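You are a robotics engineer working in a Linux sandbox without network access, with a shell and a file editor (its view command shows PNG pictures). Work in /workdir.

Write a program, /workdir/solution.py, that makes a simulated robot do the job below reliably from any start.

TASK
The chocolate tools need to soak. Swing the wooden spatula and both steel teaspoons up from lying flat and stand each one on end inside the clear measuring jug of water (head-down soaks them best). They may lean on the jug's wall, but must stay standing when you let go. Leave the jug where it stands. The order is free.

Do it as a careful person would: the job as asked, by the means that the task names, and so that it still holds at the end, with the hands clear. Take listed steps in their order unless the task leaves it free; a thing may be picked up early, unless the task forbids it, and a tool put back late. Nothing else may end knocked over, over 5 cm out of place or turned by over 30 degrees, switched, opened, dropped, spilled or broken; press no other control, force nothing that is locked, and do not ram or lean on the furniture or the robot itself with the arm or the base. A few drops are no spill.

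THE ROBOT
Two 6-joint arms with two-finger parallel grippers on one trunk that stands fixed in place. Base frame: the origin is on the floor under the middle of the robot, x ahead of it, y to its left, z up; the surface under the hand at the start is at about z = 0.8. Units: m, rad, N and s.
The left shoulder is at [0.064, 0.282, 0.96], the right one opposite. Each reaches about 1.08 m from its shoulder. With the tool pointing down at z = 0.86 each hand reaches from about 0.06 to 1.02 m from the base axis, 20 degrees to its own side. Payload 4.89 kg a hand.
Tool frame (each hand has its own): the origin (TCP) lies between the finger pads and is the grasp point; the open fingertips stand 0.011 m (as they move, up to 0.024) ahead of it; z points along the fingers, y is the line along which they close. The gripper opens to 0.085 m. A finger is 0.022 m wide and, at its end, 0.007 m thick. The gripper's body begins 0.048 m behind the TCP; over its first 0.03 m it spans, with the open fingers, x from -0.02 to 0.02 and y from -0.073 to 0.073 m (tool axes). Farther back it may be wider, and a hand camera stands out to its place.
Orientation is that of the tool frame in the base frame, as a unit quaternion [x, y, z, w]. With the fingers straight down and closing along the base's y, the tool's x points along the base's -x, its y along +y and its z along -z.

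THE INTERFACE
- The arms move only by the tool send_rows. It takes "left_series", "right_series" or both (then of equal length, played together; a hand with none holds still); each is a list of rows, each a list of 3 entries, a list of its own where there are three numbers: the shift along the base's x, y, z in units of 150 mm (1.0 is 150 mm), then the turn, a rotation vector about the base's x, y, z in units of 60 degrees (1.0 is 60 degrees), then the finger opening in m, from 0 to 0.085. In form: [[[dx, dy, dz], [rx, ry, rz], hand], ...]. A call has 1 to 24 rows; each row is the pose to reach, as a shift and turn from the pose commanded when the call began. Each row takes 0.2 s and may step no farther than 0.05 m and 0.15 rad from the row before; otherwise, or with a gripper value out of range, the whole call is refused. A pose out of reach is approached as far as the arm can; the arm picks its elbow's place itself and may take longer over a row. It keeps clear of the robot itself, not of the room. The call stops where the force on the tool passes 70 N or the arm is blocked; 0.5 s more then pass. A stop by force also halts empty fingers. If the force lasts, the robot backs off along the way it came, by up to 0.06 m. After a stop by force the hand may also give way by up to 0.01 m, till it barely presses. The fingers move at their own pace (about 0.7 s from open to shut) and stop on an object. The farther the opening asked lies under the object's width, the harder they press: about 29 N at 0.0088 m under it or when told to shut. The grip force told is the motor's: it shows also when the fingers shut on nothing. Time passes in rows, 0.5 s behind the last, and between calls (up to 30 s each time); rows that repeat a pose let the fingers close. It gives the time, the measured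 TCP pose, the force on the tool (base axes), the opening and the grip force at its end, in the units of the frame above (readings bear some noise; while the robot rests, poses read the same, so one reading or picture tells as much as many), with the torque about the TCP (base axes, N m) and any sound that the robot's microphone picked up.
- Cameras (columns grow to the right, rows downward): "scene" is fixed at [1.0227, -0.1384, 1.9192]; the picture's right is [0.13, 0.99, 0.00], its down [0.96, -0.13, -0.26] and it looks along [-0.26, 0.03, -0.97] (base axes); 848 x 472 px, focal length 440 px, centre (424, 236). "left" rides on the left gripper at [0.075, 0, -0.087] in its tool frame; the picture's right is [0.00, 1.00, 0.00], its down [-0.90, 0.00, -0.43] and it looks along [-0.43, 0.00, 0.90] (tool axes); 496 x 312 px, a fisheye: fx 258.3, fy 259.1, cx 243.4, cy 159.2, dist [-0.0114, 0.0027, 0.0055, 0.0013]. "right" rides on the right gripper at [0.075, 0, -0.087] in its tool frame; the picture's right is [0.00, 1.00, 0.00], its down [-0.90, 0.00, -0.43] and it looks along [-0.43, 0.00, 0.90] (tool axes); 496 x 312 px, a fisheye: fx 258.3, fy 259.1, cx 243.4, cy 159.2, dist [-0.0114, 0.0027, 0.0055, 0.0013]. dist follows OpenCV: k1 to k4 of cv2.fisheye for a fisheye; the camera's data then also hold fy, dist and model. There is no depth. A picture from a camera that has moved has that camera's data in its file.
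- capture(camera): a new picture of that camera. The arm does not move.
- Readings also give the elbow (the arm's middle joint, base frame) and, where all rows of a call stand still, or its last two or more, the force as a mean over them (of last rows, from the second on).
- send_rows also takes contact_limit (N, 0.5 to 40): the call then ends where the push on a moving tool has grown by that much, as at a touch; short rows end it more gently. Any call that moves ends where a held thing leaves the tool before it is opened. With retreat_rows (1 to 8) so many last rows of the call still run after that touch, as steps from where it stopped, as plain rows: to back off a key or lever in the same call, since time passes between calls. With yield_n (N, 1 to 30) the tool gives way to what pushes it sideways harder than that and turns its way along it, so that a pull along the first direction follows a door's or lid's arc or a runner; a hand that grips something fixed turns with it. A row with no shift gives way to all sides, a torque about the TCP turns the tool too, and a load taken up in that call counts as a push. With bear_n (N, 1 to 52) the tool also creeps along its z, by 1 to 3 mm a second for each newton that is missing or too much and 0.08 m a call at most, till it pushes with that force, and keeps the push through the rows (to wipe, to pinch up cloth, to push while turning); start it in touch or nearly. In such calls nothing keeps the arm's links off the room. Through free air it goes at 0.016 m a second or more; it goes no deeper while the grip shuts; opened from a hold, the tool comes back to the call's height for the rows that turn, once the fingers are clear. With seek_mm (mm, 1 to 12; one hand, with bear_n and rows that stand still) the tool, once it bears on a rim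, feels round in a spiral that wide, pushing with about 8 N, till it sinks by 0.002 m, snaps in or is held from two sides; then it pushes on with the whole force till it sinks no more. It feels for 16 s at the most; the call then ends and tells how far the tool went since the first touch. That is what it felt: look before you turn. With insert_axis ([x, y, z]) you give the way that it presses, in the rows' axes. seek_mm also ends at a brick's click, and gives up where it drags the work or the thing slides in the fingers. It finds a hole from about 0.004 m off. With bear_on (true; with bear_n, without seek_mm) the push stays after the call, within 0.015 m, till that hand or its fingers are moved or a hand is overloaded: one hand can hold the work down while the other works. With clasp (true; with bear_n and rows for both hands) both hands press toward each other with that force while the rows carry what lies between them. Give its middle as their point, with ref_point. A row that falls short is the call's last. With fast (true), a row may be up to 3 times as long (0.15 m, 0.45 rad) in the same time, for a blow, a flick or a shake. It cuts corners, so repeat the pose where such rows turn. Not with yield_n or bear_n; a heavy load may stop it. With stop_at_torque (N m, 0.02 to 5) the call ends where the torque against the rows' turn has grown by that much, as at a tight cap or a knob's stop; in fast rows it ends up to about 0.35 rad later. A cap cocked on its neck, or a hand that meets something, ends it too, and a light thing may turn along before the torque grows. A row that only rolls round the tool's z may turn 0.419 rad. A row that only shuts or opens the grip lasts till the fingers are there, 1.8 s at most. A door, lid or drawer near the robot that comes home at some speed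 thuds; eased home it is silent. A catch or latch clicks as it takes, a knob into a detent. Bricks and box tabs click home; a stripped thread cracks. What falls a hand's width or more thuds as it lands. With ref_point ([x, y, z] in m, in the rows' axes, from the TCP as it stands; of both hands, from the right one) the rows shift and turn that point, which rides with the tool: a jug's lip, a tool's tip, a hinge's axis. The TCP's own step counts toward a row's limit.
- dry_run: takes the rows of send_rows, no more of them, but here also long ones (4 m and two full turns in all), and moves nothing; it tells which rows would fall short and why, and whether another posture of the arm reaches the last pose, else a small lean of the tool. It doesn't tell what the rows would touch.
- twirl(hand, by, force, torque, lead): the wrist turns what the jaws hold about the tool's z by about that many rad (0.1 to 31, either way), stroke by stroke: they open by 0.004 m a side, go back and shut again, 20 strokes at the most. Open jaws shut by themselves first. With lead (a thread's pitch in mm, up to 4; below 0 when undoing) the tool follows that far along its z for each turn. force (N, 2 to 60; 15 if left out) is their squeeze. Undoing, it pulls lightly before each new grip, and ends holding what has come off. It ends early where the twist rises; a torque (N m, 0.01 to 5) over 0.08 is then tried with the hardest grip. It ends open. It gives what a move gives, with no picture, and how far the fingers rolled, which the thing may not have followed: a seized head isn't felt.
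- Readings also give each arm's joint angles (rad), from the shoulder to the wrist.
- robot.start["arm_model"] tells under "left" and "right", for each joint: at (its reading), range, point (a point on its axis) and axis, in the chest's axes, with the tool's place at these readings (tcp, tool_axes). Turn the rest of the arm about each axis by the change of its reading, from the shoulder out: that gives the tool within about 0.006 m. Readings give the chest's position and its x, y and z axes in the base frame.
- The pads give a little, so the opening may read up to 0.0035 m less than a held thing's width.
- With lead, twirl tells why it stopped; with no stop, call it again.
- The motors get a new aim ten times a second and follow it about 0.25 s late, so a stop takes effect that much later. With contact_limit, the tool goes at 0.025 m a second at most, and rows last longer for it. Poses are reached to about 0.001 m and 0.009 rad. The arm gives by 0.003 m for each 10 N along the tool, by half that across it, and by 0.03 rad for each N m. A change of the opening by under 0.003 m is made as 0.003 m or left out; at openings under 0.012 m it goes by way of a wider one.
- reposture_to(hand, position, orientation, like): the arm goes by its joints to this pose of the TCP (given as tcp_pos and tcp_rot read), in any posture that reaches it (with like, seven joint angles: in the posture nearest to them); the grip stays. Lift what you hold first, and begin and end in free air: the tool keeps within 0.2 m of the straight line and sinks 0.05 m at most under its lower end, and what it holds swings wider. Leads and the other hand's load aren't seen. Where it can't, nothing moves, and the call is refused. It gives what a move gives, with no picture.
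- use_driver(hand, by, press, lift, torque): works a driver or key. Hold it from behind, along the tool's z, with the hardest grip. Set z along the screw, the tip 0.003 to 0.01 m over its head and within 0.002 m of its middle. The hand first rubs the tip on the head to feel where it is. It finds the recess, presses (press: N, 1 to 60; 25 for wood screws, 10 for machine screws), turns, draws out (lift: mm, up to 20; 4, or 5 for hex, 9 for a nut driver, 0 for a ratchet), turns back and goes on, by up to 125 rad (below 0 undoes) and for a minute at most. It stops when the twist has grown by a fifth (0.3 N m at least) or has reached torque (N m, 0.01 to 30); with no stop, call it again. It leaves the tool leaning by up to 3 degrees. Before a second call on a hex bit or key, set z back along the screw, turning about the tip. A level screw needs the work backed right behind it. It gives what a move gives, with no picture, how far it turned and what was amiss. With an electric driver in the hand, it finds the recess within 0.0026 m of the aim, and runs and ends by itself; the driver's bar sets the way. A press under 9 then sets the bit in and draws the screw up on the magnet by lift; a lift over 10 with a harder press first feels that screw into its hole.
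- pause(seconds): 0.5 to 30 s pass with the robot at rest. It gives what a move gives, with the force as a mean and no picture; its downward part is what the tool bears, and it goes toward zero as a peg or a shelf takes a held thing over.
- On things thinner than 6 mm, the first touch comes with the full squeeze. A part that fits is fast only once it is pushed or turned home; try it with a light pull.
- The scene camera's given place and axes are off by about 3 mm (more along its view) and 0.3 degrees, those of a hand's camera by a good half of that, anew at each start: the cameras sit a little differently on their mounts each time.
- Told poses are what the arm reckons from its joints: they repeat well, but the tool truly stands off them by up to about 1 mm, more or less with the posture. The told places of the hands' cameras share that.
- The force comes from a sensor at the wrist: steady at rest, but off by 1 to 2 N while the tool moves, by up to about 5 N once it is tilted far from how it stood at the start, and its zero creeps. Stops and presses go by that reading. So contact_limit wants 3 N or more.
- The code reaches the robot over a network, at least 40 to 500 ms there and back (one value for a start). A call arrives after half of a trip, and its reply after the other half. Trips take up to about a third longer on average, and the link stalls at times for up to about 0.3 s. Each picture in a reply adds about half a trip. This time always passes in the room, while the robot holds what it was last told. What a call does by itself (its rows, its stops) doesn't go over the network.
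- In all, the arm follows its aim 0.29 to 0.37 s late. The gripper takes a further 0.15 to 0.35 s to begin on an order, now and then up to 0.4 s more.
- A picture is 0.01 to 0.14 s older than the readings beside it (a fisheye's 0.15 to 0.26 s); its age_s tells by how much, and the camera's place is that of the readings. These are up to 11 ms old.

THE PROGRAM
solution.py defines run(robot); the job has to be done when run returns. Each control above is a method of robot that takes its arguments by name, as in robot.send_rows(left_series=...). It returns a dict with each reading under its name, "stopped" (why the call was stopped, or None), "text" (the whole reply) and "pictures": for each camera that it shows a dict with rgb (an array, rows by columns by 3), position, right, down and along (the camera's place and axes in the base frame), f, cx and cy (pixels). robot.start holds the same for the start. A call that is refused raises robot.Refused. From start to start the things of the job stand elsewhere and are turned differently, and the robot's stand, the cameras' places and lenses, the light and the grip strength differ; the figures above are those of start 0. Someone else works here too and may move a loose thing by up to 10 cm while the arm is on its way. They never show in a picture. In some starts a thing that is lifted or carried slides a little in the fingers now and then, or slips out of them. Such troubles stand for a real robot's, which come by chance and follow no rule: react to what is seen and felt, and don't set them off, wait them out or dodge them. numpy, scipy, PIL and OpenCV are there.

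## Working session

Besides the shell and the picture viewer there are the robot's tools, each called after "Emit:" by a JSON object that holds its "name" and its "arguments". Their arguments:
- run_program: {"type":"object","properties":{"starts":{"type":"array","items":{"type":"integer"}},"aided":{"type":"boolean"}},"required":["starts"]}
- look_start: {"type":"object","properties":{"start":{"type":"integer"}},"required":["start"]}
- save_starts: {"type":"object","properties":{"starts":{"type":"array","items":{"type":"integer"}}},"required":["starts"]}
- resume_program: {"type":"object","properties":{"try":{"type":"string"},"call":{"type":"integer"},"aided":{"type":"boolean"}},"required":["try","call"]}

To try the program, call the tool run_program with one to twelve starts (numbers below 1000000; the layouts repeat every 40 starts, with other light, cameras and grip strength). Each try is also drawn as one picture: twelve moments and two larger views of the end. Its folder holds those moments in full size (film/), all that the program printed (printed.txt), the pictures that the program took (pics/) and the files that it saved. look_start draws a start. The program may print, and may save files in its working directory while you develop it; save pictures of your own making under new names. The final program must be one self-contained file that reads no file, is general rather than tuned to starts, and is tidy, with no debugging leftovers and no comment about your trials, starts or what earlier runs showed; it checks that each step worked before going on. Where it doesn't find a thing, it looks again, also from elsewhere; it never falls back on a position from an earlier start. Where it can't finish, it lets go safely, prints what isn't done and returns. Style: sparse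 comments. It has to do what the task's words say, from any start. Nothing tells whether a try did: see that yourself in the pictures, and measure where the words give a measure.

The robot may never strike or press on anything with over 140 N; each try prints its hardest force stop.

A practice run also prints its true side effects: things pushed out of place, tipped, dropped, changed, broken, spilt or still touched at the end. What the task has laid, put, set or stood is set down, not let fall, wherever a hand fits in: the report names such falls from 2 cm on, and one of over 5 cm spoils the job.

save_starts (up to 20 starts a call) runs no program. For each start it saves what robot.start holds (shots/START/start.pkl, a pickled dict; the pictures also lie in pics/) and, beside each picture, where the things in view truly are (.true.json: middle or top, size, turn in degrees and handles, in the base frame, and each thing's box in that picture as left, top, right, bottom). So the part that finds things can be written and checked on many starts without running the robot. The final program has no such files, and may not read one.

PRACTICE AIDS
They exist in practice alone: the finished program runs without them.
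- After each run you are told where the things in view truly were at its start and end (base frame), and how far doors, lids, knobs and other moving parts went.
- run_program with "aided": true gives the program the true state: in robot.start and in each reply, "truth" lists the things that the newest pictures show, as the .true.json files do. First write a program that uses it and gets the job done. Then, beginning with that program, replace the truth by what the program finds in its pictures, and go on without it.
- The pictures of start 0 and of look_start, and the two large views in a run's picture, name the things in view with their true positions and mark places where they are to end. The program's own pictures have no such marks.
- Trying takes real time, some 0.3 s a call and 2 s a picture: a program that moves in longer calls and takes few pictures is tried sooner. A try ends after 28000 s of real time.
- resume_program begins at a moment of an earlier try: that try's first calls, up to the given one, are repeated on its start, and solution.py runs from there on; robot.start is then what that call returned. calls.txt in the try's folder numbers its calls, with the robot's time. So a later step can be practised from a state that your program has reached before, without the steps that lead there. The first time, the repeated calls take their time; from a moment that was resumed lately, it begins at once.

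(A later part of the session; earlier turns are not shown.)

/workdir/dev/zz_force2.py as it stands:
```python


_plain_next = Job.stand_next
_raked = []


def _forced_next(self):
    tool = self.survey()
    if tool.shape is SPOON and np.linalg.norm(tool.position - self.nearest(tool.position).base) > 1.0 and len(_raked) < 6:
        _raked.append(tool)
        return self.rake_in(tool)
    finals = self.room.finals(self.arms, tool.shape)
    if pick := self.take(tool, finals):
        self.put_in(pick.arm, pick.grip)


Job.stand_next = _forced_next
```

```bash
cd /workdir/dev; cat src/d_plan.py
```

```text
# ---------------------------------------------------------------- planning

CLUTTER_TOP = TABLE + 0.065
DRAG, DRAG_FEE = 0.05, 1.6
ABOVE_JUG, ABOVE_TABLE = (JUG_RIM - JUG_FLOOR + 0.03) * UP, 0.1 * UP


@dataclass(eq=False)
class Grip:
    """The TCP's pose in the frame of a lying tool, with the lowest fingertip edge on the table at a station."""
    shape: Shape
    station: float
    tilt: float
    reverse: bool = False
    cost: float = 0.0

    def __post_init__(self):
        self.axes = tool_axes(np.pi * self.reverse, self.tilt)
        self.edge = np.array([-PAD_HALF * np.sign(self.tilt), 0, fingertip(0.01)])
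        self.position = np.array([self.station, 0, 0]) - self.axes @ self.edge

    def held(self):
        return (self.shape.points - self.position) @ self.axes

    def pose(self, position, axes, skew=0.0):
        """The TCP's pose for a pose of the tool, turned by skew about the pinch."""
        turned = axes @ level_axes(skew) @ self.axes
        return position + self.station * axes[..., 0] - turned @ self.edge, turned

    def as_seen(self, picture, position, axes):
        """The grip as the hand's camera shows it, with the TCP at this pose."""
        turned = axes @ self.axes.T
        picture = seen_from(picture, position - turned @ self.position, turned)
        view = TopView(picture, (self.station, -0.07), (1.7 * self.shape.end, 0.07), 0.001)
        slide, pivot = view.find_slip(self.shape, self.station)
        return Grip(self.shape, self.station - slide, self.tilt + pivot)

    def hover(self, axes):
        """The shift from the pinch to a place from which the hand's camera sees the tool."""
        height = 0.1 if self.shape is SPOON else 0.14
        camera = self.position + self.axes @ CAMERA_PLACE + height * UP
        ahead = camera[0] * (1 if self.reverse else -1)
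        near, far = camera[2] * np.tan(self.tilt - CAMERA_PITCH + np.array([-0.22, 0.22]))
        return height * UP + (ahead - np.clip(ahead, near, far)) * np.cross(UP, axes[..., 1])

    def opening(self, skew):
        """The opening that lets both fingers pass the tool."""
        position, axes = self.pose(np.zeros(3), np.eye(3), skew)
        x, y, z = ((self.shape.points - position) @ axes).T
        between = (np.abs(x) < PAD_HALF + 0.006) & (z < self.edge[2] + 0.006) & (z > -0.03)
        return max(0.03 if self.shape is SPOON else 0.044, round(2 * np.abs(y[between]).max() + 0.016, 3))

    def price(self, skew):
        return self.cost + 1.2 * skew ** 2 + 0.2 * abs(skew)


@dataclass(eq=False)
class Hook(Grip):
    """Shut fingertips set down in a teaspoon's bowl or beside a handle, to drag the tool."""
    beside: float = 0.0

    def pose(self, position, axes, skew=0.0):
        return super().pose(position + self.beside * axes[..., 1], axes, skew)

    def opening(self, skew):
        return 0.0

    def price(self, skew):
        return self.cost


@cache
def final_grips(shape):
    """Grips from which a tool can be stood in the jug: the hand leans toward the head."""
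    if shape is SPOON:
        return [Grip(shape, -0.033, np.radians(tilt)) for tilt in (51, 56)]
    return [Grip(shape, -0.035, np.radians(tilt), cost=(50 - tilt) / 60) for tilt in (30, 40, 50)]


@cache
def moving_grips(shape):
    """Grips for laying a tool down elsewhere, the cheapest near its balance point."""
    stations = (0.003, -0.012, -0.03, -0.042, -0.054) if shape is SPOON else (0.03, -0.02, -0.08)
    grips = []
    for station, tilt, reverse in product(stations, (-40, -32, -25, -15, 0, 15, 25, 32, 40, 48, 56), (False, True)):
        head_side = (tilt > 0) != reverse
        if shape is SPOON and station > 0 and (tilt == 0 or head_side and abs(tilt) < 35):
            station -= 0.006
        flimsy = 50 * max(0, -0.03 - station) if shape is SPOON else 0
        cost = abs(tilt) / 150 + 6 * abs(station - stations[0]) + flimsy
        grips.append(Grip(shape, station, np.radians(tilt), reverse, cost))
    return grips


@cache
def raking_grips():
    """Grips that let the spatula reach far ahead of the hand."""
    return [Grip(SPATULA, station, np.radians(tilt), cost=-10 * station)
            for station, tilt in product((-0.04, -0.065, -0.09), (48, 56))]


@cache
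def hooks(shape):
    places = list(product((0.005, -0.025) if shape is SPOON else (0.03, -0.06), (-0.024, 0.024)))
    return [Hook(shape, station, np.radians(tilt), cost=tilt / 150 + 20 * abs(beside), beside=beside)
            for (station, beside), tilt in product(places + [(0.046, 0.0)] * (shape is SPOON), (15, 35, 48, 56))]


@dataclass
class Pick:
    arm: Arm
    grip: Grip
    skew: float
    cost: float

    def pose(self, tool):
        return self.grip.pose(tool.position, level_axes(tool.yaw), self.skew)


@dataclass
class Stand:
    """A pose of the TCP that stands the held tool on the jug's floor, leaning toward a side, and the way out."""
    shape: Shape
    side: float
    position: np.ndarray
    axes: np.ndarray
    retreat: np.ndarray
    cost: float


@dataclass
class Rake:
    """A pose of the TCP that bears the held spatula's edge on the table beyond a teaspoon, and the stroke."""
    position: np.ndarray
    axes: np.ndarray
    stroke: np.ndarray
    cost: float


def box_distance(*gaps):
    """Distance from a box, given the gaps along its axes; negative inside."""
    return np.sqrt(sum(np.maximum(gap, 0) ** 2 for gap in gaps)) + np.minimum(np.max(gaps, 0), 0)


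class Room:
    """What the arms have to keep clear of while they go for the first of the tools, and the choices that follow."""

    def __init__(self, view, jug, standing, tools=()):
        self.view, self.jug, self.standing, self.others = view, jug, standing, tools[1:]
        self.front = view.front_edge(jug.position[0])
        known = (view.places[..., 0] < self.front + 0.01) | view.behind(jug, view.places, 0.075)
        flat = self.footprint(tools, 0.016)
        specks = view.clutter() & ~known & ~flat
        cores = self.way_to(~ndimage.binary_fill_holes(self.way_to(specks) < 0.011)) > 0.026
        self.to_solid = np.minimum(self.way_to(cores) - 0.018, self.way_to(~view.seen & ~known) + 0.01)
        self.to_speck = self.way_to(specks | self.footprint(self.others, 0.005))
        self.to_anything = np.minimum(self.to_solid, self.way_to(specks | flat))

    def footprint(self, tools, margin):
        return np.any([tool.covers(self.view.places, margin) for tool in tools], 0)

    def way_to(self, mask):
        return ndimage.distance_transform_edt(~mask) * self.view.cell

    def lookup(self, values, points):
        cells = np.nan_to_num((points[..., :2] - self.view.low) / self.view.cell).round().astype(int)
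        return values[np.clip(cells[..., 0], 0, len(values) - 1), np.clip(cells[..., 1], 0, values.shape[1] - 1)]

    def jug_distance(self, points, hollow=False):
        """Distance from the jug and from a spatula that stands in it."""
        x, y, z = np.moveaxis((points - self.jug.position) @ level_axes(self.jug.yaw), -1, 0)
        z = z + TABLE
        out = np.hypot(x, y) - np.interp(z, [TABLE, JUG_RIM], [BASE_RADIUS, RIM_RADIUS])
        parts = [box_distance(np.abs(out + 0.001) - 0.0015 if hollow else out, z - JUG_RIM),
                 box_distance(np.abs(x - 0.08) - 0.022, np.abs(y) - 0.013, z - JUG_RIM + 0.005),
                 box_distance(np.abs(x + 0.066) - 0.007, np.abs(y) - 0.02, np.abs(z - JUG_RIM + 0.015) - 0.015)]
        for other in self.standing:
            if other.shape is SPATULA:
                handle = (0.053 + 0.25 * (z - JUG_RIM))[..., None] * heading(other.side - self.jug.yaw)
                off = np.hypot(x - handle[..., 0], y - handle[..., 1]) - 0.008 - 0.2 * np.maximum(z - JUG_RIM, 0)
                parts.append(box_distance(off, z - TABLE - 0.305))
        return np.min(parts, 0)

    def clearance(self, arm, joints, hand, hollow=False):
        """Least distance of the links and of the hand's points from the jug, and the undersides of both."""
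        position, axes, links = arm.posture(joints)
        points = carried(position, axes, hand)
        return (self.jug_distance(links).min(-1) - arm.LINK_RADIUS, self.jug_distance(points, hollow).min(-1),
                links - arm.LINK_RADIUS * UP, points)

    def risk(self, points, radius):
        """The cost of bringing these points down over clutter."""
        solid = np.clip(1 + (radius - self.lookup(self.to_solid, points)) / 0.012, 0, 1)
        speck = np.clip(1 + (radius - self.lookup(self.to_speck, points)) / 0.012, 0, 1)
        depth = CLUTTER_TOP - points[..., 2]
        return (2.0 * solid * np.clip(depth / 0.03, 0, 1) + 0.3 * speck * np.clip(depth / 0.02 - 2, 0, 1)).max(-1)

    def crowding(self, arm, joints, hand):
        """The cost of coming near the jug, the table and its clutter on ways that each pass through a few postures."""
        to_links, to_hand, links, points = self.clearance(arm, joints, hand)
        gap = np.minimum(to_links, to_hand).min(0)
        over_table = np.where(links[..., 0] > self.front - 0.04, links[..., 2], np.inf).min((0, 2)) - TABLE
        risk = np.maximum(self.risk(links, 0.035), self.risk(points, 0.0)).max(0)
        return np.where((gap > 0.006) & (over_table > 0.015), 25 * np.maximum(0, 0.03 - gap) + risk, np.inf)

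    def cramping(self, points):
        """The cost of sliding each row of points so near to other things or the table's edge."""
        room = np.min([self.lookup(self.to_solid, points), self.lookup(self.to_speck, points),
                       self.jug_distance(points) - 0.03, points[..., 0] - self.front - 0.04], (0, 2))
        return 20 * np.maximum(0, 0.025 - room)

    def reach_down(self, arm, grip, position, yaw, skew=0.0):
        """The cost of bringing the hand straight down onto a tool at each of these poses."""
        tcp, axes = grip.pose(position, level_axes(yaw), skew)
        joints = arm.solve(np.array([tcp, tcp + 0.04 * UP, tcp + grip.hover(axes)]), axes[None])
        cost = strain(joints).max(0) + grip.price(skew)
        fits = np.isfinite(cost)
        if not fits.any():
            return cost
        hand = hand_points(grip.opening(skew), 0.02)
        if (hand @ grip.axes[2] + grip.position[2])[hand[:, 2] < -0.03].min() < 0.012:
            return cost + np.inf
        cost[fits] += self.crowding(arm, joints[::2, fits], hand)
        return cost

    def picks(self, arm, tool, grips, skews):
        """For each grip that can be had, its best pick; the cheapest first."""
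        found = []
        for grip in grips:
            best = Pick(arm, grip, 0.0, np.inf)
            for skew in np.radians(sorted(skews, key=abs)):
                if grip.price(skew) < best.cost and grip.opening(skew) < 0.075:
                    cost = self.reach_down(arm, grip, tool.position[None], np.array([tool.yaw]), skew)[0]
                    best = min(best, Pick(arm, grip, skew, cost + 0.6 * arm.failures[grip]), key=lambda pick: pick.cost)
            found.append(best)
        return sorted((pick for pick in found if np.isfinite(pick.cost)), key=lambda pick: pick.cost)

    def stand(self, arm, grip, blocked=()):
        """The best way to stand a held tool in the jug with its head near the wall, or None."""
        shape = grip.shape
        feet, leans, rolls = ((0.018, 0.014, 0.01), (8, 6), (0,)) if shape is SPOON else ((0.03,), (7,), (0, 180))
        side, foot, lean, roll = grid(np.radians(range(0, 360, 10)), feet, np.radians(leans), np.radians(rolls)).T
        turn = Rotation.from_euler("ZYX", np.column_stack([side + np.pi, np.pi / 2 - lean, roll])).as_matrix()
        origin = self.jug.position + foot[:, None] * heading(side) + (JUG_FLOOR - TABLE) * UP - turn @ shape.tip
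        position, axes = origin + turn @ grip.position, turn @ grip.axes
        sideways = -heading(side) * np.sign(dot(heading(side), axes[..., 2]))[:, None]
        retreat = 0.03 * (UP - axes[..., 2]) if shape is SPOON else 0.09 * sideways + 0.05 * UP
        joints = arm.solve(np.array([position, position + ABOVE_JUG, position + retreat]), axes[None])
        cost = strain(joints).max(0) + 30 * (feet[0] - foot) - lean + 0.15 * (2 - np.sin(joints[0, :, 4]))
        # The spout, opposite the handle, gives a leaning tool no hold.
        cost += 5 * np.maximum(0, 0.6 - np.abs(wrap(side - self.jug.yaw - np.pi)))
        for other in self.standing:
            cost += 2 * (np.abs(wrap(side - other.side)) - 2.1) ** 2
        for other in blocked:
            cost += 8 * np.maximum(0, 1 - np.abs(wrap(side - other.side)))
        fits = np.isfinite(cost)
        if not fits.any():
            return None
        to_links, to_hand, _, _ = self.clearance(arm, joints[0, fits], hand_points(0.016, 0.004), hollow=True)
        cost[fits] += np.where((to_links > 0.012) & (to_hand > 0.002), 100 * np.maximum(0, 0.009 - to_hand), np.inf)
        best = np.nan_to_num(cost, nan=np.inf).argmin()
        if not np.isfinite(cost[best]):
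            return None
        return Stand(shape, side[best], position[best], axes[best], retreat[best], cost[best])

    def rake(self, arm, grip, spoon):
        """The best way to draw a teaspoon nearer with the spatula, held face down and steep, or None."""
        outward = bearing(spoon.position - arm.base)
        yaw, pitch, length = grid(outward + span(0.6, 0.1), np.radians((44, 50, 56)), (0.07, 0.11)).T
        x, y, _ = np.moveaxis((spoon.points - spoon.position) @ level_axes(yaw), -1, 0)
        edge = spoon.position + (np.where(np.abs(y) < 0.03, x, 0).max(1) + 0.015)[:, None] * heading(yaw)
        turn = Rotation.from_euler("ZYX", np.column_stack([yaw, pitch, np.full_like(yaw, np.pi)])).as_matrix()
        position, axes = edge + turn @ (grip.position - SPATULA.tip) - 0.015 * UP, turn @ grip.axes
        stroke = -length[:, None] * heading(yaw)
        joints = arm.solve(np.array([position, position + stroke, position + ABOVE_TABLE]), axes[None])
        blade = carried(edge, level_axes(yaw), grid((-0.03, 0, 0.02), span(0.028, 0.014), (0,)))
        swept = np.concatenate([blade, spoon.points + 0.8 * stroke[:, None]], 1)
        cost = (strain(joints).max(0) + self.crowding(arm, joints, hand_points(0.01, 0.02)) + self.cramping(swept)
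                + 8 * np.maximum(0, np.linalg.norm(spoon.position + stroke - arm.base, axis=1) - 1.02))
        best = np.nan_to_num(cost, nan=np.inf).argmin()
        return Rake(position[best], axes[best], stroke[best], cost[best]) if np.isfinite(cost[best]) else None

    def spots(self, shape, near):
        """Poses on bare table, well behind its edge, with a cost for each and for the way there."""
        x, y, yaw = grid(np.arange(0.08, 0.3, 0.035) + self.front, span(0.6, 0.04), np.radians(range(0, 360, 20))).T
        position = np.column_stack([x, y, np.full_like(x, TABLE)])
        points = carried(position, level_axes(yaw), shape.points)
        room = np.minimum(self.lookup(self.to_anything, points), self.jug_distance(points) - 0.04).min(1)
        inside = points[..., 0].min(1) - self.front
        way = np.linspace(near, position, 12)
        over_things = np.clip(1 - np.minimum(self.lookup(self.to_solid, way), self.jug_distance(way)) / 0.07, 0, 1)
        cost = (15 * np.maximum(0, 0.04 - room) + 8 * np.maximum(0, 0.07 - inside) + 2 * over_things.mean(0)
                + 4 * np.maximum(0, x - self.front - 0.16) + 0.6 * np.linalg.norm(position - near, axis=1))
        keep = (room > 0.015) & (inside > 0.03)
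        return position[keep], yaw[keep], cost[keep]

    def finals(self, arms, shape):
        """The arms and grips with which a tool can be stood in the jug, each with its cost."""
        stands = [(arm, grip, self.stand(arm, grip)) for arm, grip in product(arms, final_grips(shape))]
        return [(arm, grip, stand.cost) for arm, grip, stand in stands if stand and self.lookouts(arm, 0, grip.held())]

    def plan(self, arms, tool, finals, patience):
        """A pick and, unless it is one of the finals, the pose to which it moves the tool."""
        if not finals:
            return None, None
        skews = (0,) if tool.shape is SPOON else (-20, -10, 0, 10, 20)
        options = [(pick.cost + extra, pick, None) for arm, grip, extra in finals
                   for pick in self.picks(arm, tool, [grip], skews)]
        fee = min(final[2] for final in finals) + patience
        if all(option[0] > fee for option in options):
            options += self.relays(arms, tool, finals, patience - 0.5)
        if all(option[0] > fee + DRAG_FEE for option in options):
            options += self.drags(arms, tool, fee + DRAG_FEE)
        return min(options, key=lambda option: option[0], default=(0, None, None))[1:]

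    def relays(self, arms, tool, finals, fee):
        position, yaw, cost = self.spots(tool.shape, tool.position)
        cost += fee + np.min([self.reach_down(arm, grip, position, yaw) + extra for arm, grip, extra in finals], 0)
        keep = np.argsort(cost)[:400]
        position, yaw, cost = position[keep], yaw[keep], cost[keep]
        options = []
        for arm in arms:
            for pick in self.picks(arm, tool, moving_grips(tool.shape), range(-50, 51, 10))[:8]:
                turn = np.abs(wrap(yaw - tool.yaw - pick.skew))
                total = cost + pick.cost + 0.5 * self.reach_down(arm, pick.grip, position, yaw) + 0.03 * turn
                if np.isfinite(total).any():
                    best = total.argmin()
                    options.append((total[best], pick, Lying(tool.shape, position[best], yaw[best])))
        return options

    def drags(self, arms, tool, fee):
        ways = COMPASS[::10]
        position, yaw = tool.position + DRAG * heading(ways), np.full(len(ways), tool.yaw)
        fee = fee + self.cramping(carried(position, level_axes(yaw), tool.shape.points))
        options = []
        for arm in arms:
            far = np.linalg.norm(position - arm.base, axis=1)
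            cost = fee + 8 * np.maximum(0, far - max(0.95, far.min()))
            for pick in self.picks(arm, tool, hooks(tool.shape), range(-180, 180, 12)):
                hook = pick.grip
                total = (cost + 0.5 * pick.cost + 0.3 * self.reach_down(arm, hook, position, yaw, pick.skew)
                         + 0.5 * arm.failures[hook.station, hook.beside])
                total[hook.beside * np.sin(tool.yaw - ways) < 0.7 * abs(hook.beside)] = np.inf
                options.append((total.min(), pick, Lying(tool.shape, position[total.argmin()], tool.yaw)))
        return [option for option in options if np.isfinite(option[0])]

    def lookouts(self, arm, yaw, held):
        """Poses for looking into the jug, with a held tool beside it and over the table; the best first."""
        turn, shift, back = grid(span(np.pi, 0.35), (-0.08, 0.08) if len(held) else (0,), (0.03, 0.1, 0.17)).T
        axes = tool_axes(yaw + turn, -0.1 - 1.7 * back)
        height = 0.18 - (axes[:, 2] @ held.T).min(1) if len(held) else np.full(len(turn), 0.33)
        offset = np.column_stack([back, shift, height])
        position = self.jug.position + (level_axes(yaw + turn) @ offset[..., None])[..., 0]
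        cost = (strain(arm.solve(position, axes)) + 0.5 * np.abs(turn) + np.linalg.norm(position - arm.position, axis=1)
                + 8 * back + 10 * np.maximum(0, self.front + 0.1 - position[:, 0]))
        clear = self.jug_distance(carried(position, axes, np.vstack([hand_points(WIDE, 0.02), held]))).min(1) > 0.01
        return [(position[i], axes[i]) for i in np.argsort(cost) if clear[i] and np.isfinite(cost[i])]

    def route(self, arm, goal, hand):
        """A path of joint angles to the goal, arched as far as it takes to pass over everything."""
        routes = []
        for path in arm.paths(goal):
            to_links, to_hand, links, points = self.clearance(arm, path, hand)
            low = np.concatenate([links, points], 1)
            height = np.where(low[..., 0] > self.front - 0.05, low[..., 2], 2.0).min(1) - CLUTTER_TOP
            gaps = np.array([to_links, to_hand, height])
            growth = np.linspace(0, 0.15, len(path))
            at_ends = np.minimum(gaps[:, :1] + growth, gaps[:, -1:] + growth[::-1])
            routes.append(((gaps - np.minimum(0.024, at_ends - 0.002)).min(), path))
            if routes[-1][0] >= 0:
                return path
        shortfall, path = max(routes, key=lambda route: route[0], default=(-1, None))
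        if shortfall < -0.012:
            raise Interrupted(f"no clear way for the {arm.side} arm")
        return path
```

```bash
cd /workdir/dev; cat src/b_see.py; cat src/c_arm.py
```

```text
# ---------------------------------------------------------------- seeing

def project(picture, points):
    """Pixel coordinates of base-frame points."""
    d = (points - picture["position"]) @ np.array([picture["right"], picture["down"], picture["along"]]).T
    if picture.get("model") == "fisheye":
        off = np.hypot(d[..., 0], d[..., 1]) + 1e-9
        angle = np.arctan2(off, d[..., 2])
        scale = angle * np.polyval([*picture["dist"][::-1], 1], angle ** 2) / off
    else:
        scale = 1 / np.maximum(d[..., 2], 1e-3)
    return np.stack([picture["cx"] - 0.5 + picture["f"] * scale * d[..., 0],
                     picture["cy"] - 0.5 + picture.get("fy", picture["f"]) * scale * d[..., 1]], -1)


def pixels(image, uv, outside=0):
    uv = uv.astype(np.float32)
    return cv2.remap(image, uv[..., 0], uv[..., 1], cv2.INTER_LINEAR, borderValue=outside)


def silhouette(picture, centres, radii):
    """The pixels that these balls cover."""
    mask = np.zeros(picture["rgb"].shape[:2], np.uint8)
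    depths = (centres - picture["position"]) @ np.array(picture["along"])
    for pixel, depth, radius in zip(project(picture, centres), depths, radii):
        if depth > 1.3 * radius:
            cv2.circle(mask, tuple(int(c) for c in pixel), int(picture["f"] * radius / depth) + 2, 1, -1)
    return mask > 0


def seen_from(picture, origin, axes):
    """The picture as if a tool at this pose lay flat at the origin of the table."""
    turned = {name: np.array(picture[name]) @ axes for name in ("right", "down", "along")}
    return {**picture, **turned, "position": (picture["position"] - origin) @ axes + TABLE * UP}


def correlation(values, model, shrink=0.01):
    """Row-wise correlation with a model over the values that are not NaN, shrunk where they vary little."""
    seen = np.isfinite(values)
    count = np.maximum(seen.sum(-1, keepdims=True), 1)
    a = np.where(seen, values - np.nansum(values, -1, keepdims=True) / count, 0)
    b = seen * (model - (seen * model).sum(-1, keepdims=True) / count)
    spread = np.sqrt(((a * a).sum(-1) + shrink * count[..., 0]) * ((b * b).sum(-1) + 1e-6))
    return (a * b).sum(-1) / spread


def climb(score, start, steps, rounds):
    """Pattern search with shrinking steps."""
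    best, steps = np.array(start, float), np.array(steps, float)
    pattern = grid(*[(-1, -0.5, 0, 0.5, 1)] * len(best))
    for _ in range(rounds):
        trials = best + pattern * steps
        values = score(trials)
        best, steps = trials[values.argmax()], steps * 0.6
    return best, values.max()


def channels(rgb):
    """Lightness, yellowness and redness."""
    r, g, b = np.moveaxis(np.log(rgb.astype(np.float32) + 8), -1, 0)
    return np.array([(r + g + b) / 3, (r + g) / 2 - b, r - g - 0.25 * (g - b)])


class TopView:
    """A picture laid flat on the table, with maps of its edges and of how it differs from bare wood."""

    def __init__(self, picture, low, high, cell):
        self.picture, self.low, self.cell = picture, np.array(low[:2], float), cell
        self.camera = np.array(picture["position"])
        x, y = np.meshgrid(np.arange(low[0], high[0], cell), np.arange(low[1], high[1], cell), indexing="ij")
        self.places = np.stack([x, y, np.full_like(x, TABLE)], -1)
        self.pixel = max(cell, np.linalg.norm(self.places.mean((0, 1)) - self.camera) / picture["f"])
        uv = project(picture, self.places)
        self.seen = ndimage.binary_erosion(pixels(np.float32(~picture["hidden"]), uv) > 0.99, iterations=3)
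        self.rgb = pixels(picture["rgb"], uv)
        self.colour = channels(self.rgb)
        wood = channels(self.background(0.11))
        self.light, self.yellow, self.red = self.colour - wood
        steel = np.maximum(-self.yellow / np.maximum(wood[1], 0.12), -1.1 * self.light - 0.15)
        self.maps = {"steel": self.masked(np.clip(steel, 0, 0.9)),
                     "red": self.masked(np.clip(12 * self.red, -0.6, 1.2))}
        self.grey = self.masked(self.smooth(-self.colour[1] - 0.5 * self.colour[0], max(0.0015, self.pixel) / 2))
        self.edges = self.edge_field()
        oddness = np.maximum(np.abs(self.yellow), 0.4 * np.abs(self.light))
        self.busy = np.float32(np.clip(3 * oddness - 0.2, 0, 1) * self.seen)

    def masked(self, values):
        return np.where(self.seen, values, np.nan).astype(np.float32)

    def smooth(self, values, size):
        return cv2.GaussianBlur(np.nan_to_num(values), (0, 0), size / self.cell)

    def background(self, size):
        step = max(1, round(size / self.cell / 30))
        small = self.rgb[::step, ::step].copy()
        seen = self.seen[::step, ::step]
        if seen.any():
            small[~seen] = np.median(small[seen], 0)
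        return cv2.resize(cv2.medianBlur(small, round(size / self.cell / step) | 1), self.rgb.shape[1::-1])

    def edge_field(self):
        """Cosine and sine of twice the edge direction, faded where there is only grain."""
        gx, gy = np.gradient([weight * self.smooth(c, 0.5 * self.pixel)
                              for weight, c in zip((1, 1, 2), self.colour)], axis=(1, 2))
        xx, yy, xy = (self.smooth((a * b).sum(0), 0.6 * self.pixel) for a, b in ((gx, gx), (gy, gy), (gx, gy)))
        grain = np.percentile((xx + yy)[self.seen], 25) if self.seen.any() else 1.0
        return np.array([yy - xx, -2 * xy]) / (xx + yy + 5 * grain + 1e-12) * self.seen

    def on_table(self, points):
        """Where the camera sees these points against the table."""
        ray = points - self.camera
        return self.camera[:2] + ray[..., :2] * (TABLE - self.camera[2]) / np.minimum(ray[..., 2:], -1e-3)

    def at(self, values, points, outside=np.nan):
        cells = ((self.on_table(points) - self.low) / self.cell)[..., ::-1]
        return pixels(values, cells.reshape(-1, cells.shape[-2], 2), outside).reshape(cells.shape[:-1])

    def edge_match(self, points, angles):
        cos, sin = (self.at(field.astype(np.float32), points, 0) for field in self.edges)
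        return (cos * np.cos(2 * angles) + sin * np.sin(2 * angles)).mean(-1)

    def outline_search(self, points, angles, beside, yaws, count):
        """The best poses (x, y, yaw) of an outline anywhere in the view."""
        level, step = points[:, 2].mean(), round(0.004 / self.cell)
        scale = (self.camera[2] - TABLE) / (self.camera[2] - TABLE - level)
        fields = [self.smooth(field, 0.002)[::step, ::step].astype(np.float32) for field in self.edges]
        weights = np.concatenate([1.5 - np.cos(angles) ** 8, 0.7 * (np.cos(angles) ** 8 - 1.5)])
        points, angles = np.vstack([points, beside]), np.tile(angles, 2)
        half = int(np.linalg.norm(points[:, :2], axis=1).max() * scale / (step * self.cell)) + 2
        best, best_yaw = np.full(fields[0].shape, -np.inf), np.zeros(fields[0].shape)
        for yaw in yaws:
            cells = np.rint((points @ level_axes(yaw).T)[:, :2] * scale / (step * self.cell)).astype(int) + half
            score = 0
            for field, wave in zip(fields, (np.cos, np.sin)):
                kernel = np.zeros((2 * half + 1, 2 * half + 1), np.float32)
                np.add.at(kernel, tuple(cells.T), wave(2 * (angles + yaw)) * weights)
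                score = score + cv2.filter2D(field, -1, kernel, borderType=cv2.BORDER_CONSTANT)
            best_yaw[score > best] = yaw
            best = np.maximum(best, score)
        top = best == ndimage.maximum_filter(best, 7)
        order = np.argsort(-best[top])[:count]
        places = self.camera[:2] + (self.places[::step, ::step][top][order, :2] - self.camera[:2]) / scale
        return np.column_stack([places, best_yaw[top][order]])

    def part_match(self, shape, part, position, axes, unseen):
        """How well a stretch of a tool shows at each of these poses; what is out of view counts as given."""
        (edge, angles, beside), (patch, cover) = shape.outline(*part), shape.patch(*part, 1.7 * self.pixel)
        colours = self.at(self.maps[shape.colour], carried(position, axes, patch))
        share = np.isfinite(colours).mean(-1)
        edges = self.edge_match(carried(position, axes, edge), angles + bearing(axes[..., 0])[:, None])
        match = ((1 - shape.trust) * np.minimum(edges / np.maximum(share, 0.3), 1)
                 + shape.trust * correlation(colours, cover)
                 - 0.4 * self.at(self.busy, carried(position, axes, beside), 0.3).mean(-1))
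        weight = np.minimum(1, 1.6 * share)
        return weight * match + (1 - weight) * unseen

    def tool_match(self, shape, poses):
        def match(level, axes):
            position = np.column_stack([poses[:, :2], np.full(len(poses), level)])
            each = [self.part_match(shape, part, position, axes, unseen)
                    for part, unseen in zip(shape.parts, (0.3, 0.3, 0.0))]
            return 0.35 * np.mean(each, 0) + 0.35 * np.min(each, 0) + 0.3 * each[-1]

        flat = level_axes(poses[:, 2])
        face_down = match(TABLE + 0.015, flat @ FACE_DOWN) - 0.04 if shape is SPOON else -1
        return np.maximum(match(TABLE, flat), face_down)

    def find_tools(self, shape, count=80):
        """Tools of one shape, the best match first."""
        score = partial(self.tool_match, shape)
        poses = self.outline_search(*shape.outline(), np.arange(0, 2 * np.pi, 0.007 / shape.end), count)
        nudges = grid((0,), (-0.002, 0, 0.002), np.array([-0.0025, 0, 0.0025, np.pi * shape.end]) / shape.end)
        trials = np.array([pose + np.column_stack([nudges[:, 1:2] * heading(pose[2] + np.pi / 2)[:2], nudges[:, 2]])
                           for pose in poses])
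        values = np.array([score(trial) for trial in trials])
        found = []
        for i in np.argsort(-values.max(1))[:8]:
            pose = trials[i, values[i].argmax()]
            pose, value = climb(score, pose, (0.005, 0.005, 0.004 / shape.end), 5)
            found.append(Lying(shape, np.array([*pose[:2], TABLE]), wrap(pose[2]), value))
        found.sort(key=lambda tool: -tool.score)
        return [tool for i, tool in enumerate(found) if all(apart(tool, other) > 0.02 for other in found[:i])]

    def find_slip(self, shape, station):
        """How far a tool that should lie at the origin has slid toward its head and pivoted about a station."""
        def score(trials):
            slide, pivot, yaw = trials.T
            axes = Rotation.from_euler("ZY", np.column_stack([yaw, pivot])).as_matrix()
            position = [station, 0, TABLE] + (slide - station)[:, None] * axes[..., 0]
            match = self.part_match(shape, shape.parts[-1], position, axes, 0.2)
            return match - 6 * np.abs(slide) - 0.7 * np.abs(pivot) - 5 * yaw ** 2

        trials = grid(np.arange(-0.024, 0.01, 0.004), np.radians(range(-6, 19, 2)), np.radians((-2, 0, 2)))
        return climb(score, trials[score(trials).argmax()], (0.004, 0.02, 0.02), 4)[0][:2]

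    def circle_match(self, places, radius, level, contrast):
        """How clearly a level circle shows about each place, greyer inside than out."""
        angles = np.linspace(0, 2 * np.pi, 90, endpoint=False)
        ring, width = heading(angles), max(0.0015, self.pixel)
        centre = np.column_stack([places, np.full(len(places), level)])[:, None]
        inner, outer = (self.at(self.grey, centre + ring * (radius + side * width)) for side in (-1, 1))
        step = np.nan_to_num(np.tanh((inner - outer) / contrast)).mean(1)
        return (step + self.edge_match(centre + ring * radius, angles + np.pi / 2)) / 2

    def water_match(self, places):
        return self.circle_match(places, WATER_RADIUS, JUG_WATER, 0.1)

    def shows_water(self, place):
        """Whether the water's edge shows about a place, as far as it lies in view."""
        edge = place + WATER_RADIUS * heading(COMPASS) + (JUG_WATER - TABLE) * UP
        in_view = np.isfinite(self.at(self.grey, edge)).mean()
        return climb(self.water_match, place[:2], (0.005, 0.005), 4)[1] >= 0.26 * in_view

    def find_jug(self):
        """The place at which both the water's edge and the rim show best."""
        def score(places):
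            water, rim = self.water_match(places), self.circle_match(places, RIM_RADIUS, JUG_RIM, 0.05)
            return 0.4 * water + 0.2 * rim + 0.4 * np.minimum(water, rim)

        angles = np.linspace(0, 2 * np.pi, 90, endpoint=False)
        edge = heading(angles) * WATER_RADIUS + (JUG_WATER - TABLE) * UP
        places = self.outline_search(edge, angles + np.pi / 2, edge - 0.025 * heading(angles), [0], 40)[:, :2]
        place, value = max((climb(score, place, (0.006, 0.006), 5) for place in places[np.argsort(-score(places))[:6]]),
                           key=lambda found: found[1])
        position = np.array([*place, TABLE])
        return Jug(position, self.handle_yaw(position), value)

    def behind(self, jug, points, radius):
        """Which of these places on the table the jug covers in the picture."""
        centres = self.on_table(jug.position + np.linspace(0, JUG_RIM - TABLE, 4)[:, None] * UP)
        return np.linalg.norm(points[..., None, :2] - centres, axis=-1).min(-1) < radius

    def handle_yaw(self, position):
        """The direction in which the jug's handle shows best as a bar with two edges."""
        bar = np.array([[r, 0, 0.132] for r in np.arange(0.066, 0.094, 0.002)])
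        strip = [carried(position, level_axes(COMPASS), bar + [0, v, 0]) for v in (-0.015, -0.009, 0, 0.009, 0.015)]
        grey = self.masked(self.smooth(-self.colour[1], 0.0025))
        left, middle, right = (self.at(grey, points) for points in strip[::2])
        paler = np.nan_to_num(np.tanh((2 * middle - left - right - 0.7 * np.abs(left - right)) / 0.15)).mean(1)
        edges = np.minimum(*(self.edge_match(points, COMPASS[:, None]) for points in strip[1::2]))
        return COMPASS[np.argmax(paler + edges)]

    def find_standing(self, shape, jug, sides):
        """The side on which a handle shows best as it leans from the jug's floor to its wall, and the match."""
        def score(trials):
            out, across, side = trials.T[..., None]
            foot = out[..., None] * heading(side) + across[..., None] * heading(side + np.pi / 2)
            way = (RIM_RADIUS - 0.006) * heading(side) - foot
            way[..., 2] = np.sqrt(np.minimum(4 * shape.end ** 2 - dot(way, way), (JUG_RIM - JUG_FLOOR) ** 2))
            length = np.linspace(shape.end - shape.parts[-1][0], 0.135, 20)[:, None]
            middle = jug.position + (JUG_FLOOR - TABLE) * UP + foot + length * unit(way)
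            wide = shape.width(shape.end - length) * unit(np.cross(way, UP))
            angles = bearing(np.gradient(self.on_table(middle), axis=1))
            edges = [self.edge_match(middle + sign * wide, angles) for sign in (-1, 1)]
            return (np.min(edges, 0) + np.mean(edges, 0)) / 2

        trials = grid((-0.035, -0.015, 0.005, 0.02), span(0.03, 0.003), sides)
        best, value = climb(score, trials[score(trials).argmax()], (0.005, 0.0015, 0.01), 3)
        return best[2], value

    def front_edge(self, before):
        """The table's near edge: the clearest long step from floor to wood in front of a given x."""
        step = np.diff(self.smooth(self.colour[0] + 2 * self.colour[1], 0.003), axis=0)
        step = np.sort(np.where(self.seen[1:] & self.seen[:-1], np.abs(step), 0), axis=1)
        strength = step[:, step.shape[1] // 2:step.shape[1] * 3 // 4].mean(1)
        x = self.places[1:, 0, 0]
        return x[np.where(x < before - 0.04, strength, -1).argmax()]

    def clutter(self):
        """Places that are not bare wood."""
        light, yellow, red = self.colour - channels(self.background(0.3))
        odd = ((np.abs(self.yellow) > 0.13) | (np.abs(self.light) > 0.22) | (np.abs(self.red) > 0.08)
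               | (yellow < -0.2) | (light < -0.5))
        return ndimage.binary_closing(odd & self.seen, iterations=2)


# ---------------------------------------------------------------- the arms

UPPER_ARM, FOREARM, WRIST_OFFSET, WRIST_LINK, TOOL_LENGTH = 0.425, 0.392, 0.134, 0.1, 0.2422
# Joint ranges that keep an arm off itself and the other arm, and away from singular postures.
JOINT_LOW, JOINT_HIGH = np.array([(-1.8, 1.0), (-1.5, 1.9), (0.16, 2.4), (0.6, 3.8), (0.4, 2.4), (-3.02, 3.02)]).T
PAD_HALF = 0.011
WIDE = 0.085
CAMERA_PLACE, CAMERA_PITCH = np.array([0.075, 0, -0.087]), 0.445


class Interrupted(Exception):
    """A step did not go as planned."""


def tool_axes(yaw, tilt):
    """Fingers down with the camera toward yaw, then leaning toward yaw by tilt."""
    yaw, tilt = np.broadcast_arrays(yaw, tilt)
    sin, cos = np.sin(tilt)[..., None], np.cos(tilt)[..., None]
    x, z = cos * heading(yaw) + sin * UP, sin * heading(yaw) - cos * UP
    return np.stack([x, np.cross(z, x), z], -1)


def fingertip(opening):
    """How far the fingertips stand ahead of the TCP."""
    return np.sqrt(0.0575 ** 2 - (opening / 2 - 0.0057) ** 2) - 0.033


def leeway(joints):
    """The least angle by which a posture lies within the joint ranges."""
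    folded = joints[..., 4] + 0.25 * joints[..., 3]
    return np.minimum(np.minimum(joints - JOINT_LOW, JOINT_HIGH - joints).min(-1), 3.1 - folded)


def strain(joints):
    """A cost that grows toward the ends of the joint ranges and a stretched elbow; infinite past them."""
    room = leeway(joints)
    return np.where(room > 0, 2 * np.maximum(0, 0.15 - room) + 2 * np.maximum(0, 0.55 - joints[..., 2]), np.inf)


@cache
def hand_points(opening, step):
    """Points along the outer edges of the fingers, their links and the camera, in tool axes."""
    gap, tip = opening / 2, fingertip(opening)
    edges = [[(x, gap + 0.0075, tip), (x, gap + 0.012, tip - 0.008), (x, gap + 0.013, tip - 0.037)]
             for x in (-PAD_HALF, PAD_HALF)]
    edges += [[(x, gap + 0.028, tip - 0.044), (x, 0.063 + gap / 4, -0.068), (x, 0.042, -0.095)]
              for x in (-0.0135, 0.0135)]
    edges += [[(x, gap + 0.012, tip - 0.04), (x, 0.02, -0.08)] for x in (-0.0195, 0.0195)]
    edges += [[(-0.056, 0.018, -0.083), (-0.056, 0.018, -0.12)],
              [(0.062, 0.016, -0.095), (0.087, 0.016, -0.082), (0.103, 0.016, -0.105)]]
    points = np.vstack([np.linspace(a, b, int(np.linalg.norm(np.subtract(a, b)) / step) + 2)
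                        for edge in edges for a, b in zip(edge, edge[1:])])
    points = np.unique(points.round(5), axis=0)
    return np.vstack([points, points * [1, -1, 1]])


class Arm:
    LINK_RADIUS = 0.048

    def __init__(self, robot, side, readings):
        self.robot, self.side, self.readings = robot, side, readings
        self.sign = 1 if side == "left" else -1
        self.base = np.add(robot.start["chest position"], robot.start["arm_model"][side]["point"][0])
        self.opening = WIDE
        self.failures = Counter()
        self.home = self.solve(self.base + 0.46 * heading(self.sign * 0.4) + 0.22 * UP,
                               tool_axes(np.pi + self.sign * 0.7, 0.0))

    @property
    def position(self):
        return np.array(self.readings[self.side + "_tcp_pos"])

    @property
    def axes(self):
        return Rotation.from_quat(self.readings[self.side + "_tcp_rot"]).as_matrix()

    @property
    def gap(self):
        return self.readings[self.side + "_finger_gap"]

    @property
    def holds(self):
        return self.opening == 0 and self.gap > 0.001

    @property
    def joints(self):
        joints = self.solve(self.position, self.axes)
        return joints if np.isfinite(joints).all() else np.delete(self.readings[self.side + "_joint angles"], 2)

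    def solve(self, position, axes):
        """Joint angles in the elbow-up posture; NaN out of reach."""
        x, z = axes[..., 0], axes[..., 2]
        wrist = position - TOOL_LENGTH * z - self.base
        with np.errstate(invalid="ignore", divide="ignore"):
            pan = bearing(wrist) + self.sign * np.arcsin(WRIST_OFFSET / np.hypot(wrist[..., 0], wrist[..., 1]))
            out, across = heading(pan), heading(pan + np.pi / 2)
            link = unit(np.cross(z, across))
            far, high = dot(wrist - WRIST_LINK * link, out), (wrist - WRIST_LINK * link)[..., 2]
            elbow = np.arccos((far ** 2 + high ** 2 - UPPER_ARM ** 2 - FOREARM ** 2) / (2 * UPPER_ARM * FOREARM))
            shoulder = np.arctan2(far, high) - np.arctan2(FOREARM * np.sin(elbow), UPPER_ARM + FOREARM * np.cos(elbow))
            return np.stack([-self.sign * pan, shoulder, elbow,
                             shoulder + elbow + np.arctan2(link[..., 2], dot(link, out)),
                             np.arccos(-self.sign * dot(z, across)),
                             self.sign * np.arctan2(dot(np.cross(link, x), z), -dot(link, x))], -1)

    def posture(self, joints):
        """The TCP's position and axes, and points along the links from the elbow to the palm."""
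        pan, shoulder, elbow, pitch, yaw, roll = np.moveaxis(joints[..., None], -2, 0)
        out, across = heading(-self.sign * pan[..., 0]), heading(np.pi / 2 - self.sign * pan[..., 0])
        bend = self.base + UPPER_ARM * (np.sin(shoulder) * out + np.cos(shoulder) * UP)
        first = bend + FOREARM * (np.sin(shoulder + elbow) * out + np.cos(shoulder + elbow) * UP)
        second = first - self.sign * WRIST_OFFSET * across
        link = np.cos(pitch - shoulder - elbow) * out + np.sin(pitch - shoulder - elbow) * UP
        third = second + WRIST_LINK * link
        z = np.sin(yaw) * np.cross(across, link) - self.sign * np.cos(yaw) * across
        x = self.sign * np.sin(roll) * np.cross(z, link) - np.cos(roll) * link
        stretches = ((bend, first, 15), (first + self.sign * 0.015 * across, second, 6),
                     (second - 0.02 * link, third, 5), (third - 0.02 * z, third + 0.125 * z, 6))
        links = np.concatenate([np.linspace(a, b, n, axis=-2) for a, b, n in stretches], -2)
        return third + TOOL_LENGTH * z, np.stack([x, np.cross(z, x), z], -1), links

    def balls(self):
        """Centres and radii of balls that cover the arm as it stands."""
        gap, tip = self.gap / 2, fingertip(min(self.gap, WIDE))
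        finger = np.vstack([np.linspace([0, gap + 0.005, tip - 0.005, 0.013], [0, gap + 0.007, tip - 0.035, 0.014], 7),
                            np.linspace([0, gap + 0.013, tip - 0.043, 0.018], [0, 0.04 + gap / 4, -0.07, 0.018], 6)])
        hand = np.vstack([finger, finger * [1, -1, 1, 1], [0, 0, -0.08, 0.045], [0.08, 0, -0.1, 0.035]])
        links = self.posture(self.joints)[2]
        return (np.vstack([carried(self.position, self.axes, hand[:, :3]), links]),
                np.concatenate([hand[:, 3], np.full(len(links), 0.06)]))

    def paths(self, goal):
        """Paths of joint angles to a goal, ever more arched: first with the TCP on a straight course, then swinging."""
        start, share = self.joints, np.linspace(0, 1, 81)[:, None]
        here, there = self.posture(np.array([start, goal]))[0]
        for straight, arch, ramp in product((True, False), (0, 0.08, 0.16, 0.25, 0.4, 0.6), (0.35, 0.12)):
            rise = arch * (1 - np.clip(1 - np.minimum(share, 1 - share) / ramp, 0, 1) ** 2)
            along = share if ramp > 0.2 else np.clip((share - 0.06) / 0.88, 0, 1)
            path = start + along * (goal - start) - rise * [0, 1, 0, 1, 0, 0]
            if straight:
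                path = self.solve(here + along * (there - here) + 0.6 * rise * UP, self.posture(path)[1])
            if leeway(path).min() > min(leeway(start), 0) - 0.02 and np.abs(np.diff(path, axis=0)).max() < 0.15:
                yield path

    def send(self, positions, axes, opening=None, **options):
        """Play poses as rows; gives the reason of a stop, or None."""
        self.opening = self.opening if opening is None else opening
        for first in range(0, len(positions), 24):
            shifts = (np.array(positions[first:first + 24]) - self.position) / 0.15
            turns = Rotation.from_matrix(np.array(axes[first:first + 24]) @ self.axes.T).as_rotvec() / (np.pi / 3)
            rows = [[shift.tolist(), turn.tolist(), float(self.opening)] for shift, turn in zip(shifts, turns)]
            series = {self.side + "_series": rows}
            if len(rows) > 1 and "fall short" in self.robot.dry_run(**series)["text"]:
                raise Interrupted(f"the way of the {self.side} hand is out of reach")
            self.readings.update(self.robot.send_rows(**series, **options))
            if self.readings["stopped"]:
                return self.readings["stopped"]
        return None

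    def arrive(self, stop, position):
        if stop or np.linalg.norm(self.position - position) > 0.01:
            raise Interrupted(f"the {self.side} hand did not arrive ({stop or 'out of reach'})")

    def line(self, position, axes=None, opening=None, step=0.03, **options):
        start, turned = self.position, self.axes
        turn = np.zeros(3) if axes is None else Rotation.from_matrix(axes @ turned.T).as_rotvec()
        count = int(max(np.linalg.norm(position - start) / step, np.linalg.norm(turn) / 0.1)) + 1
        shares = np.arange(1, count + 1)[:, None] / count
        return self.send(start + shares * (position - start), Rotation.from_rotvec(shares * turn).as_matrix() @ turned,
                         opening, **options)

    def move(self, position, axes=None, opening=None, step=0.03):
        self.arrive(self.line(position, axes, opening, step), position)

    def feel(self, position, step, force=4):
        """Move slowly toward a place; gives whether something was touched on the way."""
        stop = self.line(position, step=step, contact_limit=force)
        if stop and "force on the tool changed" not in stop:
            raise Interrupted(f"the {self.side} hand was stopped ({stop})")
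        return bool(stop)

    def grip(self, opening):
        self.send([self.position], [self.axes], opening)

    def pinch(self):
        """Shut the fingers, drawing back as their tips move out."""
        while self.opening > 0.036:
            opening = self.opening - 0.008
            self.move(self.position - (fingertip(opening) - fingertip(self.opening)) * self.axes[:, 2], opening=opening)
        self.grip(0.0)

    def follow(self, path, opening=None):
        """Go along a dense path of joint angles, easing in and out."""
        positions, axes, _ = self.posture(path)
        turns = Rotation.from_matrix(axes[1:] @ np.swapaxes(axes[:-1], 1, 2)).magnitude()
        way = np.cumsum([0, *np.maximum(np.linalg.norm(np.diff(positions, axis=0), axis=1) / 0.04, turns / 0.115)])
        paces = np.ones(int(way[-1]) + 2)
        paces[[0, -1]] = 0.5
        marks = np.cumsum(paces) * way[-1] / paces.sum()
        positions, axes, _ = self.posture(np.column_stack([np.interp(marks, way, joint) for joint in path.T]))
        self.arrive(self.send(positions, axes, opening), positions[-1])
```

```bash
cd /workdir/dev; cat src/z_debug.py; cat story.py; ./build.sh; cat zz_force2.py >> ../solution.py; python -m py_compile ../solution.py
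```

```text
import pickle as _pickle, sys as _sys, time as _time
_S = {"truth": {}, "n": 0, "t": 0}
_NAMES = {"teaspoon": "R", "stirring spoon": "L", "wooden spatula": "W", "measuring jug": "J"}


def _log(*a):
    with open("log.txt", "a") as f:
        _print("%6.1f" % _S["t"], *a, file=f)


def _note(r):
    _S["t"] = r.get("time", _S["t"])
    for t in r.get("truth") or []:
        k = _NAMES.get(t["name"])
        if k:
            _S["truth"][k] = t


def _stack():
    f, names = _sys._getframe(2), []
    while f:
        if isinstance(f.f_locals.get("self"), Job) and not f.f_code.co_name.startswith("<"):
            names.append(f.f_code.co_name)
        f = f.f_back
    return "/".join(n for n in names[::-1] if n not in ("run", "stand_next", "wrapper", "view", "close_view"))


class _Robot:
    def __init__(self, robot):
        self._r, self.start, self.Refused = robot, robot.start, robot.Refused
        self._last = dict(robot.start)
        _note(robot.start)

    def send_rows(self, **k):
        side = "left" if "left_series" in k else "right"
        try:
            r = self._r.send_rows(**k)
        except self.Refused as e:
            _log("REFUSED", e)
            raise
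        _note(r)
        self._last = r
        _log("  rows", _stack(), side[0], len(k[side + "_series"]), r[side + "_tcp_pos"], "gap", r[side + "_finger_gap"],
             "F", r[side + "_wrist_force"], "TOUCH" if "tool changed" in (r["stopped"] or "") else (r["stopped"] or "")[:110], "SOUND " + str(r.get("sound")) if r.get("sound") else "")
        return r

    def capture(self, camera):
        r = self._r.capture(camera=camera)
        _note(r)
        _S["n"] += 1
        now = {_NAMES[t["name"]]: t for t in r.get("truth") or [] if t["name"] in _NAMES}
        _pickle.dump(dict(camera=camera, picture=r["pictures"][camera], readings={k: v for k, v in self._last.items() if k not in ("pictures", "truth")},
                          truth=dict(_S["truth"]), now=now, tag=_stack(), extra=_S.get("extra"), start={k: self.start[k] for k in ("arm_model", "chest position")}),
                     open("c%03d.pkl" % _S["n"], "wb"))
        _log("PIC", _S["n"], camera, _stack(), " ".join("%s%s y%d t%d z%s" % (k, t["centre"], t["yaw"], t["tilt"], t["foot_top_z"]) for k, t in now.items()))
        return r

    def __getattr__(self, name):
        def call(**k):
            r = getattr(self._r, name)(**k)
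            _note(r)
            if "time" in r:
                self._last = r
            return r
        return call


def _show(x):
    if isinstance(x, (list, tuple)):
        return "[" + ", ".join(_show(y) for y in x) + "]"
    if isinstance(x, (Lying, Jug)):
        return "%s(%.3f %.3f y%.0f s%.2f)" % (x.shape.name if isinstance(x, Lying) else "jug", *x.position[:2], np.degrees(x.yaw), x.score)
    if isinstance(x, Pick):
        _S["extra"] = (x.arm.side, x.grip.shape.name, x.grip.station, x.grip.tilt, x.grip.reverse)
        return "%s(%s u%.3f tilt%.0f rev%d skew%.0f c%.2f)" % (type(x.grip).__name__, x.arm.side, x.grip.station, np.degrees(x.grip.tilt), x.grip.reverse, np.degrees(x.skew), x.cost) + (" beside %.3f" % x.grip.beside if isinstance(x.grip, Hook) else "")
    if isinstance(x, Rake):
        return "rake(%s z%s stroke%s c%.2f)" % (x.position.round(3), x.axes[:, 2].round(2), x.stroke.round(3), x.cost)
    if isinstance(x, Stand):
        return "stand(side%.0f %s z%s c%.2f)" % (np.degrees(x.side), x.position.round(4), x.axes[:, 2].round(2), x.cost)
    if isinstance(x, (float, np.floating)):
        return "%.3f" % x
    if isinstance(x, np.ndarray):
        return str(x.round(3).tolist())
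    return type(x).__name__ if isinstance(x, (Grip, Arm)) else str(x)


def _trace(cls, name, cut=None):
    if not hasattr(cls, name):
        return
    plain = getattr(cls, name)

    def wrapper(self, *a, **k):
        t = _time.time()
        out = plain(self, *a, **k)
        if name != "stand" or _sys._getframe(1).f_code.co_name not in ("plan", "finals", "<listcomp>"):
            _log(name.upper(), _show(out[:cut] if cut else out), "%.1fs" % (_time.time() - t))
        return out
    setattr(cls, name, wrapper)


_trace(TopView, "find_tools", 4)
_trace(TopView, "find_jug")
_trace(TopView, "find_slip")
_trace(TopView, "find_standing")
for _n in ("plan", "stand", "rake"):
    _trace(Room, _n)
for _n in ("survey", "water", "look_in_jug", "spot_again"):
    _trace(Job, _n)
_print = print


def print(*a):
    _log("PRINT", *a)
    _print("%.0f" % _S["t"], *a)


def run(robot):
    robot = _Robot(robot)
    Job(robot).run()
    robot.capture(camera="scene")
import sys,glob,re
for r in sys.argv[1:]:
  for d in sorted(glob.glob(f'/workdir/runs/{r}*')):
    print('=====',d)
    for l in open(d+'/log.txt'):
        l=l.rstrip()
        if ' PLAN ' in l or 'PRINT' in l or ' WATER ' in l or 'FIND_SLIP' in l or 'FIND_STANDING' in l or ' drag ' in l or 'LOOK_IN' in l: print(l[:150])
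        elif 'rows' in l and (re.search(r'pinch . 1 .* gap 0\.0(0|1[0-4])',l) or 'left the tool' in l or '/lower' in l): print(re.sub(r' F \[.*?\]','',l)[:110])
        elif 'PIC' in l and ('put_in' in l or ' scene  ' in l):
            p=l.split(); print(' '.join(p[:3]),p[4][-18:],' '.join('%s(%s y%s t%s %s)'%m for m in re.findall(r'([LRW])\[(.*?)\] y(\S+) t(\S+) z\[(.*?)\]',l) if float(m[4].split(',')[1])>.83))
1488 ../solution.py
```

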